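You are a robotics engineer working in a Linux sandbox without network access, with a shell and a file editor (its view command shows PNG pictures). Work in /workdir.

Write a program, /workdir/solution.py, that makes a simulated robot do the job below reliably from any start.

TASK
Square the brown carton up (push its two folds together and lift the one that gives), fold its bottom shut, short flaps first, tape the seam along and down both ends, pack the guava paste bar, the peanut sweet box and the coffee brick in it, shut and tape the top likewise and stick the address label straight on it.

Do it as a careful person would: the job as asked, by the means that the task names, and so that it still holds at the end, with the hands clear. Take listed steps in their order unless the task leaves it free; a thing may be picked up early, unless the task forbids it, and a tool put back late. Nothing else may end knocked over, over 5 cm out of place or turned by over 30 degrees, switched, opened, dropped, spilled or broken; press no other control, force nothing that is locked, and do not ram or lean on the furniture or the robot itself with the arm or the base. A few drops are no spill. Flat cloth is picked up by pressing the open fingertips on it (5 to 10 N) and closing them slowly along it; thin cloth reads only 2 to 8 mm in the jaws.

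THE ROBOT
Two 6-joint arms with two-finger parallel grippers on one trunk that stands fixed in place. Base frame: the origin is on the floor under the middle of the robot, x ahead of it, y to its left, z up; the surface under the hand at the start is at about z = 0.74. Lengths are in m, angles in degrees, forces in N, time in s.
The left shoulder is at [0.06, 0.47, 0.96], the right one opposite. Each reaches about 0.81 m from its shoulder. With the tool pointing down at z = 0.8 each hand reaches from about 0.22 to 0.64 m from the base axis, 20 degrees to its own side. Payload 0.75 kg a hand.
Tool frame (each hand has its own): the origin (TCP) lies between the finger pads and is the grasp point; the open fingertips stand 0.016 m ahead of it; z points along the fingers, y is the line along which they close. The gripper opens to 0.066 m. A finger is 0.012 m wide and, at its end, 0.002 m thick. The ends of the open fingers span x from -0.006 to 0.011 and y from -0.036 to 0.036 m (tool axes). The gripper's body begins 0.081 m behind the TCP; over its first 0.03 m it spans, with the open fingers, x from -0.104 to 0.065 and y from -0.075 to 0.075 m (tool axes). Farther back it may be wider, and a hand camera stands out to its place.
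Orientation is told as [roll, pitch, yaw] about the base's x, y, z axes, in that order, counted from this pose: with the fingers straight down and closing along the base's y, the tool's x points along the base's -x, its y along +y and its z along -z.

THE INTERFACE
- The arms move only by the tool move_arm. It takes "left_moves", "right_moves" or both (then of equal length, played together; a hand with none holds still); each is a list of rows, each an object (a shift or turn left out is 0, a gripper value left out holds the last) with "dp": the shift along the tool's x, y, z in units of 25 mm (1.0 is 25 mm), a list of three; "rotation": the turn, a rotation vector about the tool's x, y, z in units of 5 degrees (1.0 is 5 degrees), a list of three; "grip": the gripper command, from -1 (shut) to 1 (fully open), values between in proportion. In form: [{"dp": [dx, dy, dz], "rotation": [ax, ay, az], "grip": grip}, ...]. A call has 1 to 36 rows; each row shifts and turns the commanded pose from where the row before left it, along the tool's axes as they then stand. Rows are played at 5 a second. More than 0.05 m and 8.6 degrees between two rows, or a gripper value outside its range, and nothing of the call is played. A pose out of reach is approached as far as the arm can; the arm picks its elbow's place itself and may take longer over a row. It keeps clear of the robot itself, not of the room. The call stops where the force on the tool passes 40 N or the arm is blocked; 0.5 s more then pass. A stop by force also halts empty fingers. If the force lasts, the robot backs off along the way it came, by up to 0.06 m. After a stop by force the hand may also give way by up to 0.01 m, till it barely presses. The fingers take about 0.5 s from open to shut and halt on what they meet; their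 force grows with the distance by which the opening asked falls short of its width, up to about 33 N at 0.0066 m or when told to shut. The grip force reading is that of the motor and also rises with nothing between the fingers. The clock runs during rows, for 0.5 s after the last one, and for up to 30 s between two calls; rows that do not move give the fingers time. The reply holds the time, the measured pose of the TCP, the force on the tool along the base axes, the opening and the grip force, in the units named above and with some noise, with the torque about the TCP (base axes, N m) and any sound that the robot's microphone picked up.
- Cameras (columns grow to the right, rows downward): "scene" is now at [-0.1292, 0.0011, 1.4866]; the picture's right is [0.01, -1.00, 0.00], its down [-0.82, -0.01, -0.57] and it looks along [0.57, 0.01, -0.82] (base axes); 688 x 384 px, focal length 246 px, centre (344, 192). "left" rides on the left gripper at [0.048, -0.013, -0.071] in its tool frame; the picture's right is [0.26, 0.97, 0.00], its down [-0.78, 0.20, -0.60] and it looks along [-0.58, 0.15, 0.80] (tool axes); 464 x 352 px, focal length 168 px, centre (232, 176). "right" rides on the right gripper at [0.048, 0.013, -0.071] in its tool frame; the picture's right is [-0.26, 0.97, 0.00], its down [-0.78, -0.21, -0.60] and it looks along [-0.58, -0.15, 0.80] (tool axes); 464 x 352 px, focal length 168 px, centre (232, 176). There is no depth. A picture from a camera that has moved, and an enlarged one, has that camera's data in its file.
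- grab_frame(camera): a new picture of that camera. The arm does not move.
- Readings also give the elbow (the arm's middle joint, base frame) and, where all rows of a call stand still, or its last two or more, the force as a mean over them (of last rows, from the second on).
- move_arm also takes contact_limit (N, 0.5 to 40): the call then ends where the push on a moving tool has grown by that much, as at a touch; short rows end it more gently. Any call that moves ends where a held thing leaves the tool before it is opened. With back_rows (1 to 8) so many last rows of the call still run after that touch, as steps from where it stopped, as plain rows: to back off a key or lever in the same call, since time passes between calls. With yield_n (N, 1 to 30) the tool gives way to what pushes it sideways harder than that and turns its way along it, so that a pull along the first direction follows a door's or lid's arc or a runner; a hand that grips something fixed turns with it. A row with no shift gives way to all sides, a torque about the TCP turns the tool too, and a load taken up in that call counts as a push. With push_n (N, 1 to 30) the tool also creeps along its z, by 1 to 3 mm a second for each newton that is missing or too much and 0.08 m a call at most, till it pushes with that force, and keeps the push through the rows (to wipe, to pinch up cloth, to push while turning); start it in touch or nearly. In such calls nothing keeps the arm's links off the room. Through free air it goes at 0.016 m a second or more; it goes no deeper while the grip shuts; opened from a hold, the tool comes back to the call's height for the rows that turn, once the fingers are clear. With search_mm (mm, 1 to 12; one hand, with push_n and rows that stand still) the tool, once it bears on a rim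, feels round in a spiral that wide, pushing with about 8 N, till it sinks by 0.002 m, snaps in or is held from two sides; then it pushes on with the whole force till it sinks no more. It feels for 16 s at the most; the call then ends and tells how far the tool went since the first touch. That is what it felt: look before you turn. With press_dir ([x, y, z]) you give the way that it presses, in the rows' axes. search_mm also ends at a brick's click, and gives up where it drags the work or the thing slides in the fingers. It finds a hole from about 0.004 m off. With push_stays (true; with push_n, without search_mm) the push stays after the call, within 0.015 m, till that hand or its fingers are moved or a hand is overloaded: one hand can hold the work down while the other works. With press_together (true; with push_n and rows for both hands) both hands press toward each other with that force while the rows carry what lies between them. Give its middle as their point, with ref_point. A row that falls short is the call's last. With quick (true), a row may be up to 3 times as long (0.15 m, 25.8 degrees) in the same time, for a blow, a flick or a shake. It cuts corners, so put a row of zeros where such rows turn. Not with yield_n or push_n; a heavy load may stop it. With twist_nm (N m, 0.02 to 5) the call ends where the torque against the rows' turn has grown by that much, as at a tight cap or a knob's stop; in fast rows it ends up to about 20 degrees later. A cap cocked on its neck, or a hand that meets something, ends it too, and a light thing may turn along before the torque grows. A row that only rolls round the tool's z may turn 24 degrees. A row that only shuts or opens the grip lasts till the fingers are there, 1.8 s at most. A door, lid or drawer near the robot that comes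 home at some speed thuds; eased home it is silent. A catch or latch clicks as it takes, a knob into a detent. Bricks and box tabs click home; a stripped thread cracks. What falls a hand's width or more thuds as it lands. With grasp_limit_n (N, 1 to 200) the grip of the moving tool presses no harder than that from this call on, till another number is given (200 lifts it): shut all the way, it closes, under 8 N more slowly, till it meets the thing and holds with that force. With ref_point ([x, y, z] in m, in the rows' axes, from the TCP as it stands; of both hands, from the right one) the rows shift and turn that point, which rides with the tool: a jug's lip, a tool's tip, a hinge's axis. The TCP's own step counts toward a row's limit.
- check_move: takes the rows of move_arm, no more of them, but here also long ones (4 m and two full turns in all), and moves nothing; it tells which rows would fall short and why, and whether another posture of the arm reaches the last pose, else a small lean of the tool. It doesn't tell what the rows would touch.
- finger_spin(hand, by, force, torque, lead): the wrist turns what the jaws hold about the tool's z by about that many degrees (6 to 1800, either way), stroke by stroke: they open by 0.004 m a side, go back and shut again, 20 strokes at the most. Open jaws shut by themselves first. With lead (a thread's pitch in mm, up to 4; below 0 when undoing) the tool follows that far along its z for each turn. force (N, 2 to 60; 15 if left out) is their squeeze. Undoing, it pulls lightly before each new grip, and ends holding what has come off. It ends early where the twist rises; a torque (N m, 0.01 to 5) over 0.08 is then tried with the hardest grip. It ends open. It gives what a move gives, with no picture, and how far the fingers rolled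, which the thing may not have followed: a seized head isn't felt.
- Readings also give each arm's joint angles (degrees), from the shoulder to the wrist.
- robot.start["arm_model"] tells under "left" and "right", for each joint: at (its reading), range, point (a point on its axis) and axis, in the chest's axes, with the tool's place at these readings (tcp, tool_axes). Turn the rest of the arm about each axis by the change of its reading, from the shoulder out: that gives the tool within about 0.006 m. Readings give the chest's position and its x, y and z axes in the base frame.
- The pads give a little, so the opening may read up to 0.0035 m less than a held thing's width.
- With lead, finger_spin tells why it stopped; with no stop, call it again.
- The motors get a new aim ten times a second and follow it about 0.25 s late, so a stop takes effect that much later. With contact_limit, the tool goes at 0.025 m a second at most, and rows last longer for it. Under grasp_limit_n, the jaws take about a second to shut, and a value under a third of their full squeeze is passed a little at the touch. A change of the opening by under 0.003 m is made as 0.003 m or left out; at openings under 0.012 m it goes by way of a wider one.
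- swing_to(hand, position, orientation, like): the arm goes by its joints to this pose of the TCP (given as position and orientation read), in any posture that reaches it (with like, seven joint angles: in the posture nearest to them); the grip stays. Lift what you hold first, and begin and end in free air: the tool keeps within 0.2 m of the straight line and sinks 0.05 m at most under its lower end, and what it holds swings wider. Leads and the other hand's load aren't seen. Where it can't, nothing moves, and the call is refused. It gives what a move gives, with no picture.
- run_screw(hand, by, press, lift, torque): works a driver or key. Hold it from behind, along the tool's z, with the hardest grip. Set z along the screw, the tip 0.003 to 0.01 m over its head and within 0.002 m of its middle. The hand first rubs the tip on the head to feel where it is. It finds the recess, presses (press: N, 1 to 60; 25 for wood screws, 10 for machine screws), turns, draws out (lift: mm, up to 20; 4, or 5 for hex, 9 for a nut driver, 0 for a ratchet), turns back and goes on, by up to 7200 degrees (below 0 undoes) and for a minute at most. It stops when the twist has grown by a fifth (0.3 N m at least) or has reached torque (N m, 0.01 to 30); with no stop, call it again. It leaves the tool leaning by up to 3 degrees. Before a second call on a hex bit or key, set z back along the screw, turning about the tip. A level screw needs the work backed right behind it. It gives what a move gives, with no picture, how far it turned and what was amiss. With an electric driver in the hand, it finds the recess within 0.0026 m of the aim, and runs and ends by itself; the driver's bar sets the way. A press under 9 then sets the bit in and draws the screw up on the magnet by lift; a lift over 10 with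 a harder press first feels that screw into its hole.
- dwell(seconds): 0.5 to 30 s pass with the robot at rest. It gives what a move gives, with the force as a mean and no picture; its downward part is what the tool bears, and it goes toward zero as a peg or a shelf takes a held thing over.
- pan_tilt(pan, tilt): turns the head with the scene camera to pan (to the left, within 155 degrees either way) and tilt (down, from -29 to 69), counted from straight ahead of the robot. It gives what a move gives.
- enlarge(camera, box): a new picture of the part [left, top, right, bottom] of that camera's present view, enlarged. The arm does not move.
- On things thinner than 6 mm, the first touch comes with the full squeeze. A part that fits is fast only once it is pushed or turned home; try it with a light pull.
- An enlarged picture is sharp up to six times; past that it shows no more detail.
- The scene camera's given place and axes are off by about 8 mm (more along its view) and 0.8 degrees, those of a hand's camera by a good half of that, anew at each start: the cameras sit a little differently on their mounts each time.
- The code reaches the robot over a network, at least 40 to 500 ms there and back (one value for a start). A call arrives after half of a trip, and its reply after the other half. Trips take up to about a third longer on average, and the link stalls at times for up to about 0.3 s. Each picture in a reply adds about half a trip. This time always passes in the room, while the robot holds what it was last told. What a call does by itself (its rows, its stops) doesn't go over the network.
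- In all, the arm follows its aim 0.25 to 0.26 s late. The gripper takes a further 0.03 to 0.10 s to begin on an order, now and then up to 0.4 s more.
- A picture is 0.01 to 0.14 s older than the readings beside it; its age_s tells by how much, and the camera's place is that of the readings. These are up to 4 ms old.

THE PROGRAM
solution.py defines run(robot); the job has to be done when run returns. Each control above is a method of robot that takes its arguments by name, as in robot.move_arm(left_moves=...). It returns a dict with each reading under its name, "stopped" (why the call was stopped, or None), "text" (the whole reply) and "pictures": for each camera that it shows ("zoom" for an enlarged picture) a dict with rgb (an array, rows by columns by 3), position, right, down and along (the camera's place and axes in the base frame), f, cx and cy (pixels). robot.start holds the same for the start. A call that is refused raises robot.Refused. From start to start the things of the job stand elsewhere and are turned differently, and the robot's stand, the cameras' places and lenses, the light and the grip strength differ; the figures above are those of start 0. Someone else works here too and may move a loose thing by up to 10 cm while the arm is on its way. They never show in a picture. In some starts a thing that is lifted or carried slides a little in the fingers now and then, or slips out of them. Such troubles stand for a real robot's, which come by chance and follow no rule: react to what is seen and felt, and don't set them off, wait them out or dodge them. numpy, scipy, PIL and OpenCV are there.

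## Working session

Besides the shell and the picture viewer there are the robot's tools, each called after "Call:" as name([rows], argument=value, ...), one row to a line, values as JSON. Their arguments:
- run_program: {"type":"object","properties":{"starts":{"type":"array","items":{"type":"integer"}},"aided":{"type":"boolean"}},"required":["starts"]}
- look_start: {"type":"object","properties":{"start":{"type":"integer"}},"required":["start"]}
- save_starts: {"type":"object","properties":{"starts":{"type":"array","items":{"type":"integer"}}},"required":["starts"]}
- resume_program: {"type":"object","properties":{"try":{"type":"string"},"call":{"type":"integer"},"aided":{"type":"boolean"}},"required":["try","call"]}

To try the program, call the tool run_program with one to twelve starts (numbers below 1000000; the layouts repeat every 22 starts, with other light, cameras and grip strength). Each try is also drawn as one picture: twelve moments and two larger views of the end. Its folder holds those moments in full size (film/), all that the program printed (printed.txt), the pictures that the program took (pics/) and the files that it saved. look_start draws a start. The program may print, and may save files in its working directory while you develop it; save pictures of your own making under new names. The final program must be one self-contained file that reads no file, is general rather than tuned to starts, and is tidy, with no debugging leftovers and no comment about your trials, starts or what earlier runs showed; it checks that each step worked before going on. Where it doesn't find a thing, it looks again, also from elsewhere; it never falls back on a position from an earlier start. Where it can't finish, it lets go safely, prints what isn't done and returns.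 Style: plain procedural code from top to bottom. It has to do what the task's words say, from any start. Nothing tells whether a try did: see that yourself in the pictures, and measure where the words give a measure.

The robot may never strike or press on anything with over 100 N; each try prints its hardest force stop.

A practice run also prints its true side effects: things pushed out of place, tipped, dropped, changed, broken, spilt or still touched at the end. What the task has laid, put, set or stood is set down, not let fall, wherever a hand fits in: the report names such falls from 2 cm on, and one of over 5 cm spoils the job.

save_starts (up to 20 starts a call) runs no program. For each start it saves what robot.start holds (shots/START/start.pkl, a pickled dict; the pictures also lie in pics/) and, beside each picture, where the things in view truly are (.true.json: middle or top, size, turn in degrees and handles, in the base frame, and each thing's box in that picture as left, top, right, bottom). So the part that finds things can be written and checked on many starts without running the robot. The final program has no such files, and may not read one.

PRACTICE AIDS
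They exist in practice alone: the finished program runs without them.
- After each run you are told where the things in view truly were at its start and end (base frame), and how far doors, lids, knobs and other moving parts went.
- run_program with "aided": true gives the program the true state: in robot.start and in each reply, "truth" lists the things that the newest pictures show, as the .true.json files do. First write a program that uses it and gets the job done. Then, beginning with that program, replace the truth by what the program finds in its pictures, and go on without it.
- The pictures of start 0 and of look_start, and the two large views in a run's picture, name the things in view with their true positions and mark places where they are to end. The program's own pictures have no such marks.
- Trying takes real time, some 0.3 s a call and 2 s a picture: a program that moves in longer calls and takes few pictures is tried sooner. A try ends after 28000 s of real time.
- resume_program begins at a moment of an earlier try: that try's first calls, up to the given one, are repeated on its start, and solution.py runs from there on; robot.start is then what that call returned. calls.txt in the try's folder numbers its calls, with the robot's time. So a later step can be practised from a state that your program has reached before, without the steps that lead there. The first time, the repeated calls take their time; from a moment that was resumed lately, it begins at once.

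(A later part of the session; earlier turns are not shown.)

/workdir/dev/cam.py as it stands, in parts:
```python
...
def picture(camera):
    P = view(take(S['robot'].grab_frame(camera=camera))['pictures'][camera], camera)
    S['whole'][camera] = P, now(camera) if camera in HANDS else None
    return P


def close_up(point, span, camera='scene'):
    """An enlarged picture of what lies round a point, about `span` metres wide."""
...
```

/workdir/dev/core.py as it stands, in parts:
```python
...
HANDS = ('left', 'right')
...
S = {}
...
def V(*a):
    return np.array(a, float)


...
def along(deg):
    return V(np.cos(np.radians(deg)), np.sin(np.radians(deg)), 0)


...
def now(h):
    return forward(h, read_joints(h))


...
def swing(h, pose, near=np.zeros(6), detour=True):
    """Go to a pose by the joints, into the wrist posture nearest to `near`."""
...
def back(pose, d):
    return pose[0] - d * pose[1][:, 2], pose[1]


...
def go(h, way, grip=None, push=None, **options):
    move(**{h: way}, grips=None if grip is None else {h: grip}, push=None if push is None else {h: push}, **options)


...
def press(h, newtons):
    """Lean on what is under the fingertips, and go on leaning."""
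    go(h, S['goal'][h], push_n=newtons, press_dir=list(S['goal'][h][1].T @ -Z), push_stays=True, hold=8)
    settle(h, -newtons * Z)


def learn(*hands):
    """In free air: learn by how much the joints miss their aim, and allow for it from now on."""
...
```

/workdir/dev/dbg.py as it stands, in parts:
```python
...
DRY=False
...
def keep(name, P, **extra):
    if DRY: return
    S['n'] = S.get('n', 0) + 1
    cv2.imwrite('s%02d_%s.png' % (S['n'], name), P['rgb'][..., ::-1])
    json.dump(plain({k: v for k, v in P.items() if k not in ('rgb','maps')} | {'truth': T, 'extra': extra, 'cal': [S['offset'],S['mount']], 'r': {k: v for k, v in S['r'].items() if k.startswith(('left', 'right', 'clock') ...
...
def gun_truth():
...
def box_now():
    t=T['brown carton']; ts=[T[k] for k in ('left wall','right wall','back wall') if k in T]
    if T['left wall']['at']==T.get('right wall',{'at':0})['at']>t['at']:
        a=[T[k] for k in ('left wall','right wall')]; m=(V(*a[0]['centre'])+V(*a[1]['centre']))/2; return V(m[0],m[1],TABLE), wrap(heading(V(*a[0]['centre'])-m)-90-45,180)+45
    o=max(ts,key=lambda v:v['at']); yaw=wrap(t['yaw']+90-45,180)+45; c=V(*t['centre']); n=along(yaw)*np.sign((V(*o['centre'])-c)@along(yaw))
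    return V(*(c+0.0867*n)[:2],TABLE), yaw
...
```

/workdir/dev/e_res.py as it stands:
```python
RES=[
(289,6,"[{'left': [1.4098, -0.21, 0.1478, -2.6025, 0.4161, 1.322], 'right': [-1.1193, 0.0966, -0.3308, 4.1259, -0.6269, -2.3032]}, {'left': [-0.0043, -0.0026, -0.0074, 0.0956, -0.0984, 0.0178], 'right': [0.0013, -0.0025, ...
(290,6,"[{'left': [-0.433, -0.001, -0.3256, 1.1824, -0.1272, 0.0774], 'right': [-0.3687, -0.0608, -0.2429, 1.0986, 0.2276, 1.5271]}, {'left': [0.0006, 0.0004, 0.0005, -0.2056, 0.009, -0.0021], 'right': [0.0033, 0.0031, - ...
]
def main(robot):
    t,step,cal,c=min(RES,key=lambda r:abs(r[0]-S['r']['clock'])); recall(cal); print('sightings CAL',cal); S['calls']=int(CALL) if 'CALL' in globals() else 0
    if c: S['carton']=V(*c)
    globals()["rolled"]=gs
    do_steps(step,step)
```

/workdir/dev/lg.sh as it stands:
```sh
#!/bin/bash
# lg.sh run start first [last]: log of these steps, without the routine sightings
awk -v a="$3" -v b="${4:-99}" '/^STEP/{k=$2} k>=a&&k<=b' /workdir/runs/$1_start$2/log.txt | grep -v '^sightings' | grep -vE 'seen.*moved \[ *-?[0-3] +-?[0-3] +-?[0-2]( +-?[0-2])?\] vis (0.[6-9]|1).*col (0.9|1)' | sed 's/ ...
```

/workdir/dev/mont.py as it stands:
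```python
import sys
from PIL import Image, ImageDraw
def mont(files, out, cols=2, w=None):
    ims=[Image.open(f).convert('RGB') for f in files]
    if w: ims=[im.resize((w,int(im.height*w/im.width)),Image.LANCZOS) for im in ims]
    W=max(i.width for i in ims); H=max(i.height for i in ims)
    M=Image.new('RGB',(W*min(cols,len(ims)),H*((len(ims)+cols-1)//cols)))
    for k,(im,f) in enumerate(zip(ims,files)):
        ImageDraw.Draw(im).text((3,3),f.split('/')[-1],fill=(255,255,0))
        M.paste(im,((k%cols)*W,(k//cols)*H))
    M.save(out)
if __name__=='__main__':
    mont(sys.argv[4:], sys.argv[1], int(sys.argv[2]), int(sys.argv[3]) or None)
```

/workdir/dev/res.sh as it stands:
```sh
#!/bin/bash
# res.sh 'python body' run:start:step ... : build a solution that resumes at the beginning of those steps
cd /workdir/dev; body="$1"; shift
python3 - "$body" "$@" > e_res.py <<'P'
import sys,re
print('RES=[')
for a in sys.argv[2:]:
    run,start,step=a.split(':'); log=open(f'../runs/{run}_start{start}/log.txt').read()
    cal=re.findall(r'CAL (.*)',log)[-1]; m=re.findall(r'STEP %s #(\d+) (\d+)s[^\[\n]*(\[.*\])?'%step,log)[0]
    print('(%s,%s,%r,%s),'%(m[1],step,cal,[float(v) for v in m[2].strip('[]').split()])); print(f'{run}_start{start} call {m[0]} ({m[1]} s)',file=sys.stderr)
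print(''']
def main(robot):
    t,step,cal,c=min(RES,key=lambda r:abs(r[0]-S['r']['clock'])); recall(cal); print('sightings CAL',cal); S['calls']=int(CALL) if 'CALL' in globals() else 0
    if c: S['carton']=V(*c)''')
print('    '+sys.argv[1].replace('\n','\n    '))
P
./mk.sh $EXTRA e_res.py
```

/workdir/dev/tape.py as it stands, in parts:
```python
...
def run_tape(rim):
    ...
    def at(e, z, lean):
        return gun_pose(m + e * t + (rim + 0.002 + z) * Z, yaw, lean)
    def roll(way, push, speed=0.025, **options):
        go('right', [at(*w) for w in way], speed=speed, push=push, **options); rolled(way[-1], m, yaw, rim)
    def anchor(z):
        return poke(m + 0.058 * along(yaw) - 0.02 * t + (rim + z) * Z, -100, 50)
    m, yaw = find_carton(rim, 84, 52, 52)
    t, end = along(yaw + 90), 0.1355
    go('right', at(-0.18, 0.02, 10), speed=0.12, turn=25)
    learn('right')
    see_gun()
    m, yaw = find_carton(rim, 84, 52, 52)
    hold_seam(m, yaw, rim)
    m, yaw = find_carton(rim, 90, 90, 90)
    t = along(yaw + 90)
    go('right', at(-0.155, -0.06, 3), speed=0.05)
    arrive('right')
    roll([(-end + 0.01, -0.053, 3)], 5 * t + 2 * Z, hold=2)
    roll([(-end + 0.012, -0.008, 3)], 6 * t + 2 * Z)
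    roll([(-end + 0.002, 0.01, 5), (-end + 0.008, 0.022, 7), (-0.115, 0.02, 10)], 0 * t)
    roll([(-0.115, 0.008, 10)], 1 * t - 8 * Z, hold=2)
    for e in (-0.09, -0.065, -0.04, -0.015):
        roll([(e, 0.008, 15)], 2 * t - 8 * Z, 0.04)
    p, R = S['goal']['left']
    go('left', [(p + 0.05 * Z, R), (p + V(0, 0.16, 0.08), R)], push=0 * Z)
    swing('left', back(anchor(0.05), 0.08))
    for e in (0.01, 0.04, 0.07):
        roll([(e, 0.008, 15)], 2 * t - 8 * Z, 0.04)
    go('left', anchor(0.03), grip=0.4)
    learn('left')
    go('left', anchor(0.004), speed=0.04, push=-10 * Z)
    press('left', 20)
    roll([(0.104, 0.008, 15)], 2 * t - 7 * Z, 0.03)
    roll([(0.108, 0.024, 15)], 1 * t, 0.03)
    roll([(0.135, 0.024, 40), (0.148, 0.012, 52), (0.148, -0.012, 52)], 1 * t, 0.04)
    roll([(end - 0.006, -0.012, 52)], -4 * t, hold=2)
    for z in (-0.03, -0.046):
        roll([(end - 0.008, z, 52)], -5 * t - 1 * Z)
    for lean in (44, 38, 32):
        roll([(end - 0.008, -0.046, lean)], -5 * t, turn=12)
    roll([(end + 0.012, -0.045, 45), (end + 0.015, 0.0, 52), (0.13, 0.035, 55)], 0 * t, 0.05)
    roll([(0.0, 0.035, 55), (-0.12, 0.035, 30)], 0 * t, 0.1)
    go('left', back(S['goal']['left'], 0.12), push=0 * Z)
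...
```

```bash
cd /workdir/dev && ./lg.sh 104 5 0
```

```text
STEP 6 #0 289s taping the bottom [ 0.4062 -0.043 62.5094]
 seen brown5 scene [407 -47 62] moved [ 1 -4 0] vis 0.96 col 0.98 spilt 0.06
 seen red3 scene [ 501 -307 -5] moved [-1 7 5] vis 1.00 col 0.97 spilt 0.12
shut 296s |r 450 -318 763 lag -1,0,0 F-2,-2,6 w21.8 
 gun [ 1.19 -1.544 -3.198 1.169 7.53 1.162] [0.913 0.906 0.165]
held 315s |l 333 -14 946 lag 0,0,0 F0,-1,21 w42.9 ftf=-6 br[359, -120, 876] -30.0 
 roll -126,-53,3 fk -127,3,-43 true -140,-10,-47 psi4 axis -4,1 twist -3,-2,2 F -8,6,-6 w22.1 box 5,2,-2 HEARD rip
 roll -124,-8,3 fk -115,6,4 true -138,-4,-0 psi6 axis -2,0 twist -0,-2,6 F -8,3,-7 w22.8 box 5,2,-2 HEARD rip
 roll -115,20,10 fk -116,-1,26 true -122,-15,22 psi10 axis -3,2 twist -1,-2,0 F -7,13,1 w21.8 box 4,4,-2 HEARD rip
 roll -115,8,10 fk -116,-1,16 true -123,-15,12 psi11 axis -3,2 twist -1,-2,0 F -5,9,1 w21.8 box 4,4,-2 
 roll -90,8,15 fk -74,2,16 true -82,-15,12 psi13 axis -3,2 twist -2,-2,1 F -4,10,3 w21.8 box 4,4,-2 
 roll -65,8,15 fk -50,1,16 true -56,-16,12 psi13 axis -3,2 twist -2,-2,0 F -4,10,2 w21.8 box 4,4,-2 
 roll -40,8,15 fk -24,1,16 true -32,-17,12 psi13 axis -3,2 twist -2,-3,1 F -4,10,3 w21.8 box 4,4,-2 
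 roll -15,8,15 fk 0,1,15 true -7,-19,12 psi13 axis -4,2 twist -3,-2,0 F -2,10,4 w21.8 box 4,4,-2 HEARD snap
 roll 10,8,15 fk 27,3,15 true 19,-17,12 psi13 axis -3,2 twist -2,-3,1 F -2,8,1 w21.8 box 4,4,-2 
 roll 40,8,15 fk 59,0,15 true 51,-21,11 psi12 axis -3,2 twist -3,-3,0 F -1,10,1 w21.8 box 4,4,-2 
 roll 70,8,15 fk 86,-1,15 true 79,-23,12 psi13 axis -4,2 twist -3,-2,0 F -2,2,-2 w21.8 box 4,4,-2 
 roll 104,8,15 fk 122,-2,15 true 116,-26,11 psi12 axis -3,2 twist -2,-2,-0 F -2,-7,-6 w21.8 box 4,4,-2 
 roll 108,24,15 fk 116,0,32 true 109,-24,29 psi14 axis -3,2 twist -2,-2,0 F -1,-7,-8 w21.8 box 4,4,-2 
 roll 148,-12,52 fk 151,1,-2 true 141,-22,-3 psi52 axis -1,1 twist -1,-3,0 F -0,0,-1 w21.8 box 4,4,-2 
 roll 130,-12,52 fk 137,5,4 true 134,-24,-3 psi50 axis 0,1 twist -0,-4,-2 F 12,7,-3 w22.4 box 4,4,-2 
 roll 128,-30,52 fk 133,11,2 true 133,-24,-8 psi51 axis 2,0 twist 2,-6,-4 F 10,1,7 w22.8 box 4,6,-2 
 roll 128,-46,52 fk 137,15,-3 true 134,-23,-9 psi54 axis 1,0 twist 2,-7,-2 F 14,2,11 w22.4 box 4,6,-2 
 roll 128,-46,44 fk 137,15,-2 true 135,-24,-8 psi46 axis -0,0 twist 2,-7,-2 F 15,6,6 w22.1 box 3,8,-2 
 roll 128,-46,38 fk 136,15,-1 true 136,-24,-7 psi39 axis -0,0 twist 2,-7,-2 F 14,5,9 w22.1 box 2,8,-2 
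 roll 128,-46,32 fk 134,17,0 true 134,-25,-5 psi33 axis -0,0 twist 2,-7,-2 F 12,5,11 w22.4 box 2,11,-2 
 roll 130,35,55 fk 127,-0,48 true 122,-34,45 psi55 axis 2,1 twist 0,-4,-1 F 2,3,-7 w21.8 box 2,11,-2 
 roll -120,35,30 fk -126,-1,46 true -126,-24,42 psi30 axis -0,2 twist 0,-4,-1 F 2,-9,-9 w21.8 box 2,11,-2 
laid 390s |r 453 -317 761 lag -4,-0,17 F1,1,4 w21.8 
 seen brown5 scene [410 -46 61] moved [ 4 3 -1] vis 0.98 col 0.98 spilt 0.05
 tape [np.float64(0.08333333333333333), np.float64(0.0), np.float64(0.5)]
TROUBLE #87 400s the tape is not all along the seam and down both ends | tape:1174
at 400s |l 384 528 1096 lag 2,-0,2 F3,-0,1 w45.9 |r 386 -528 1097 lag 0,1,2 F7,-1,3 w52.8 
ABORT step 6 SystemExit('trouble') 
```

```bash
cd /workdir/dev
python3 - <<'E'
s=open('tape.py').read()
a=s.index("    roll([(-end + 0.002, 0.01, 5)"); b=s.index("    roll([(0.135, 0.024, 40)")
s=s[:a]+'''    roll([(-end + 0.002, 0.01, 3), (-end + 0.008, 0.022, 3), (-0.115, 0.02, 0)], 0 * t); views('top',m,yaw,rim)
    roll_on(-0.115, hold=7)
    for e in (-0.08, -0.045, -0.01):
        roll_on(e)
    p, R = S['goal']['left']
    go('left', [(p + 0.05 * Z, R), (p + V(0, 0.16, 0.08), R)], push=0 * Z)
    swing('left', back(anchor(0.05), 0.08))
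    for e in (0.03, 0.07):
        roll_on(e)
    go('left', anchor(0.03), grip=0.4)
    learn('left')
    go('left', anchor(0.004), speed=0.04, push=-10 * Z)
    press('left', 20)
    roll_on(0.104)
    roll([(0.108, 0.026, 0)], 1 * t, 0.03)
'''+s[b:]
s=s.replace('''    def anchor(z):''','''    def roll_on(e, **options):
        roll([(e, 0.012, 0)], 2 * t - 10 * Z, 0.035, push_n=8, press_dir=list(at(e, 0, 0)[1].T @ -Z), **options)
    def anchor(z):''')
s=s.replace('''    t = along(yaw + 90)
    go('right', at(-0.155, -0.06, 3), speed=0.05)''','''    t = along(yaw + 90); views('far',m,yaw,rim)
    go('right', at(-0.155, -0.06, 3), speed=0.05)''')
open('tape.py','w').write(s)
E
cat >> dbg.py <<'E'
def views(tag,m,yaw,rim):
    if DRY: return
    c,G=gun_truth(); box=box_now(); p,R=now('right'); ex=dict(gun=[c,G],box=box,seen=[m,yaw],hand=[p,R],held=S['gun'],rim=rim)
    keep(tag+'_scene',close_up(m+(rim+0.04)*Z-0.06*along(yaw+90),0.5),**ex)
    for h in HANDS: keep(tag+'_'+h,picture(h),**ex)
E
./res.sh 'globals()["rolled"]=gs
do_steps(step,step)' 102:5:6 102:8:6
```

```text
102_start5 call 182 (289 s)
102_start8 call 176 (290 s)
```

Call:
resume_program(try="102_start5", call=182, aided=true)

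```text
start 5: the program ran to its end; ended at 352 s after 62 calls; force stops 0; side effects: yd carton left is still touched; yd gun is still touched; picture: runs/105_start5/film.png
truly, at the start (base frame, m): brown carton middle [0.386, 0.149, 0.742], turned -90.0 degrees; guava paste bar middle [0.328, 0.419, 0.759], turned 126.0 degrees; brown carton inside top [0.342, 0.149, 0.828], turned -90.0 degrees; peanut sweet box middle [0.555, 0.333, 0.759], turned -58.0 degrees; coffee brick middle [0.679, 0.294, 0.761], turned -110.0 degrees; address label middle [0.41, -0.486, 0.815], turned -89.0 degrees; brown carton left wall middle [0.386, 0.184, 0.749], turned to 2.0 degrees (shut 90.0, open 0.0); brown carton left top flap middle [0.476, 0.185, 0.749], turned to 0.0 degrees (shut 90.0, open 0.0); brown carton left bottom flap middle [0.296, 0.184, 0.749], turned to 0.0 degrees (shut 90.0, open 0.0); brown carton back bottom flap middle [0.293, -0.021, 0.752], turned to 0.0 degrees (shut 90.0, open 0.0); brown carton front top flap middle [0.48, 0.149, 0.742], turned to 0.0 degrees (shut 90.0, open 0.0); brown carton back wall middle [0.387, -0.021, 0.752], turned to 178.0 degrees (shut 90.0, open 0.0); brown carton front bottom flap middle [0.293, 0.148, 0.742], turned to 0.0 degrees (shut 90.0, open 0.0); brown carton back top flap middle [0.481, -0.02, 0.752], turned to 0.0 degrees (shut 90.0, open 0.0)
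truly, at the end (base frame, m): brown carton middle [0.286, -0.042, 0.876], turned -24.0 degrees; guava paste bar middle [0.328, 0.419, 0.759], turned 126.0 degrees; brown carton inside top [0.32, 0.037, 0.921], turned -24.0 degrees; peanut sweet box middle [0.555, 0.333, 0.759], turned -58.0 degrees; coffee brick middle [0.679, 0.294, 0.761], turned -110.0 degrees; address label middle [0.41, -0.486, 0.815], turned -89.0 degrees; brown carton right bottom flap middle [0.389, 0.005, 0.923], turned to 90.0 degrees (shut 90.0, open 0.0); brown carton right wall middle [0.429, -0.01, 0.876], turned to 92.1 degrees (shut 90.0, open 0.0); red tape gun middle [0.432, -0.088, 0.981], turned -25.0 degrees; brown carton back bottom flap middle [0.332, 0.079, 0.927], turned to 90.3 degrees (shut 90.0, open 0.0); brown carton front bottom flap middle [0.303, -0.003, 0.927], turned to 90.0 degrees (shut 90.0, open 0.0); brown carton back wall middle [0.349, 0.119, 0.876], turned to 87.9 degrees (shut 90.0, open 0.0); brown carton left bottom flap middle [0.246, 0.071, 0.923], turned to 90.0 degrees (shut 90.0, open 0.0); brown carton front top flap middle [0.283, -0.048, 0.782], turned to -7.9 degrees (shut 90.0, open 0.0); brown carton left wall middle [0.206, 0.087, 0.876], turned to 92.1 degrees (shut 90.0, open 0.0); brown carton left top flap middle [0.206, 0.088, 0.786], turned to 0.0 degrees (shut 90.0, open 0.0)
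truly, parts that move: brown carton left wall turns from 90 (shut) to 0 (open) degrees: 2 at the start, 2 to 92.1 on the way, 92.1 at the end; brown carton left top flap turns from 90 (shut) to 0 (open) degrees: 0 at the start, 0 to 0 on the way, 0 at the end; brown carton left bottom flap turns from 90 (shut) to 0 (open) degrees: 0 at the start, 0 to 90.2 on the way, 90 at the end; brown carton back bottom flap turns from 90 (shut) to 0 (open) degrees: 0 at the start, 0 to 90.3 on the way, 90.3 at the end; brown carton front top flap turns from 90 (shut) to 0 (open) degrees: 0 at the start, -10.9 to 0 on the way, -7.9 at the end; brown carton back wall turns from 90 (shut) to 0 (open) degrees: 178 at the start, 87.9 to 178 on the way, 87.9 at the end; brown carton front bottom flap turns from 90 (shut) to 0 (open) degrees: 0 at the start, 0 to 90.3 on the way, 90 at the end; brown carton back top flap turns from 90 (shut) to 0 (open) degrees: 0 at the start, 0 to 0.9 on the way, 0.9 at the end
TROUBLE #58 352s a move was cut short (stopped in row 1 (right hand): the arm was blocked) | tape:1173 run_tape:1134 roll:1102
ABORT step 6 SystemExit('trouble')
```

```bash
cd /workdir/dev && ./lg.sh 105 5 0; python3 mont.py /tmp/m.png 3 600 ../runs/105_start5/s0[1-8]*.png
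```

```text
STEP 6 #0 289s taping the bottom [ 0.4062 -0.043 62.5094]
 seen brown5 scene [407 -47 62] moved [ 1 -4 0] vis 0.96 col 0.98 spilt 0.06
 seen red3 scene [ 501 -307 -5] moved [-1 7 5] vis 1.00 col 0.97 spilt 0.12
shut 296s |r 450 -317 763 lag -1,0,0 F1,1,6 w21.8 
 gun [ 2.037 -1.418 -2.325 1.144 6.735 1.409] [0.911 0.91 0.162]
held 315s |l 334 -13 946 lag 0,0,0 F-0,-3,22 w42.9 ftf=-6 br[359, -119, 876] -30.0 
 roll -126,-53,3 fk -125,-2,-46 true -139,-11,-49 psi5 axis -2,1 twist -1,-2,2 F -10,7,-6 w22.1 box 5,2,-2 HEARD rip
 roll -124,-8,3 fk -114,1,-2 true -138,-8,-7 psi7 axis -1,1 twist -0,-2,6 F -7,2,-10 w22.8 box 5,2,-2 HEARD rip
 roll -115,20,0 fk -115,-2,31 true -122,-12,27 psi1 axis -3,1 twist -1,-1,0 F 6,-7,-7 w21.8 box 5,2,-2 HEARD rip
 roll -115,12,0 fk -130,-12,-1 true -139,-24,-6 psi4 axis -3,2 twist -0,-2,1 F -5,5,-0 w21.8 box 5,6,-2 
 roll -80,12,0 fk -116,-20,-28 true -138,-32,-34 psi9 axis -2,3 twist -0,-1,5 F -13,11,-1 w22.8 box 5,6,-2 
 roll -45,12,0 fk -104,-23,-41 true -138,-33,-45 psi15 axis -4,3 twist -2,-2,8 F -16,10,-0 w23.8 box 4,5,-3 HEARD snap
 roll -10,12,0 fk -59,-18,-54 true -141,-34,-58 psi14 axis -7,4 twist -4,-3,9 F -11,10,-0 w24.1 box 49,9,-4 
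 roll 30,12,0 fk -11,-16,-80 true -136,-68,-88 psi10 axis -2,3 twist -4,-1,4 F -10,11,-4 w22.8 box 113,33,3 
 roll 70,12,0 fk -0,-13,-89 true -139,-70,-97 psi15 axis 1,1 twist -5,-1,8 F -16,10,1 w23.4 box 115,36,4 
 roll 104,12,0 fk -0,-8,-90 true -144,-70,-96 psi18 axis 2,1 twist -6,-2,9 F -20,6,5 w24.1 box 115,36,4 
 stop: row 1 (right hand): the arm was blocked
TROUBLE #58 352s a move was cut short (stopped in row 1 (right hand): the arm was blocked) | tape:1173 run_tape:1134 roll:1102
at 352s |l 456 6 943 lag 0,0,-0 F-3,3,-0 w45.9 |r 411 -60 1031 lag 0,0,0 F2,1,1 w23.1 
ABORT step 6 SystemExit('trouble') 
```

View /tmp/m.png

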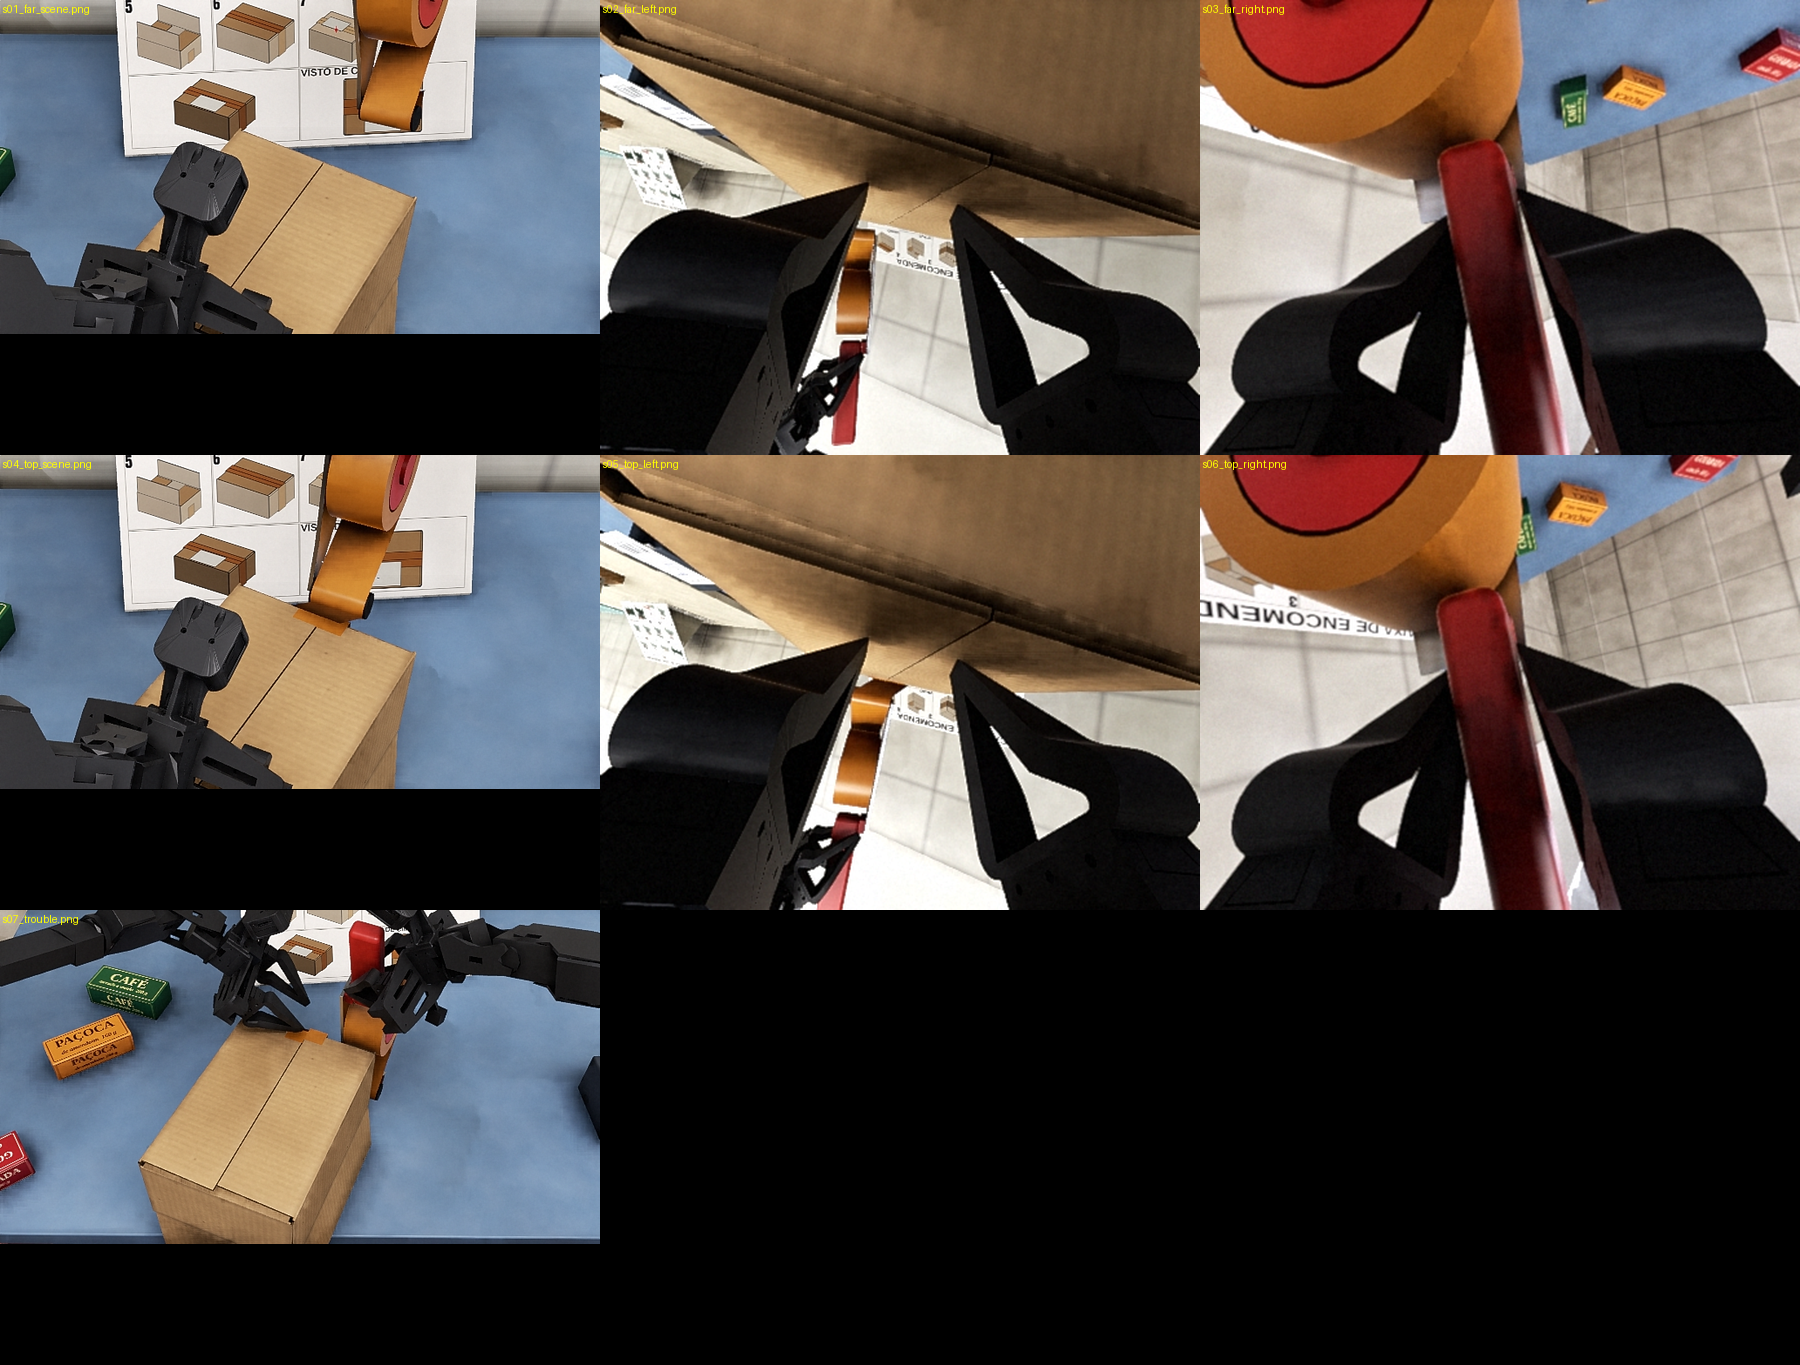

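```bash
cd /workdir/dev; ls; wc -l *.py
```

```text
all.py
cal.py
cal_start4.pkl
cal_start5.pkl
cam.py
core.py
dbg.py
dry.py
e41.py
e42.py
e43.py
e44.py
e45.py
e46.py
e_res.py
flap.py
job.py
k16.py
k18.py
k19.py
k20.py
k21.py
k22.py
k23.py
k24.py
k25.py
k26.py
k27.py
label.py
last.sh
lay.py
layouts.json
lg.sh
look.py
mk.sh
mont.py
off.py
old
pack.py
rect.py
res.sh
see.py
sq.py
tape.py
things.py
turn.py
     2 all.py
    84 cal.py
    51 cam.py
   375 core.py
   115 dbg.py
    92 dry.py
    11 e41.py
     7 e42.py
    16 e43.py
    22 e44.py
    11 e45.py
    23 e46.py
     9 e_res.py
    92 flap.py
    16 job.py
    18 k16.py
    26 k18.py
    14 k19.py
    19 k20.py
    20 k21.py
    39 k22.py
    31 k23.py
    20 k24.py
     6 k25.py
     9 k26.py
    14 k27.py
    80 label.py
    11 lay.py
    13 look.py
    13 mont.py
    23 off.py
    90 pack.py
    22 rect.py
    80 see.py
   139 sq.py
   174 tape.py
    87 things.py
    94 turn.py
  1968 total
```

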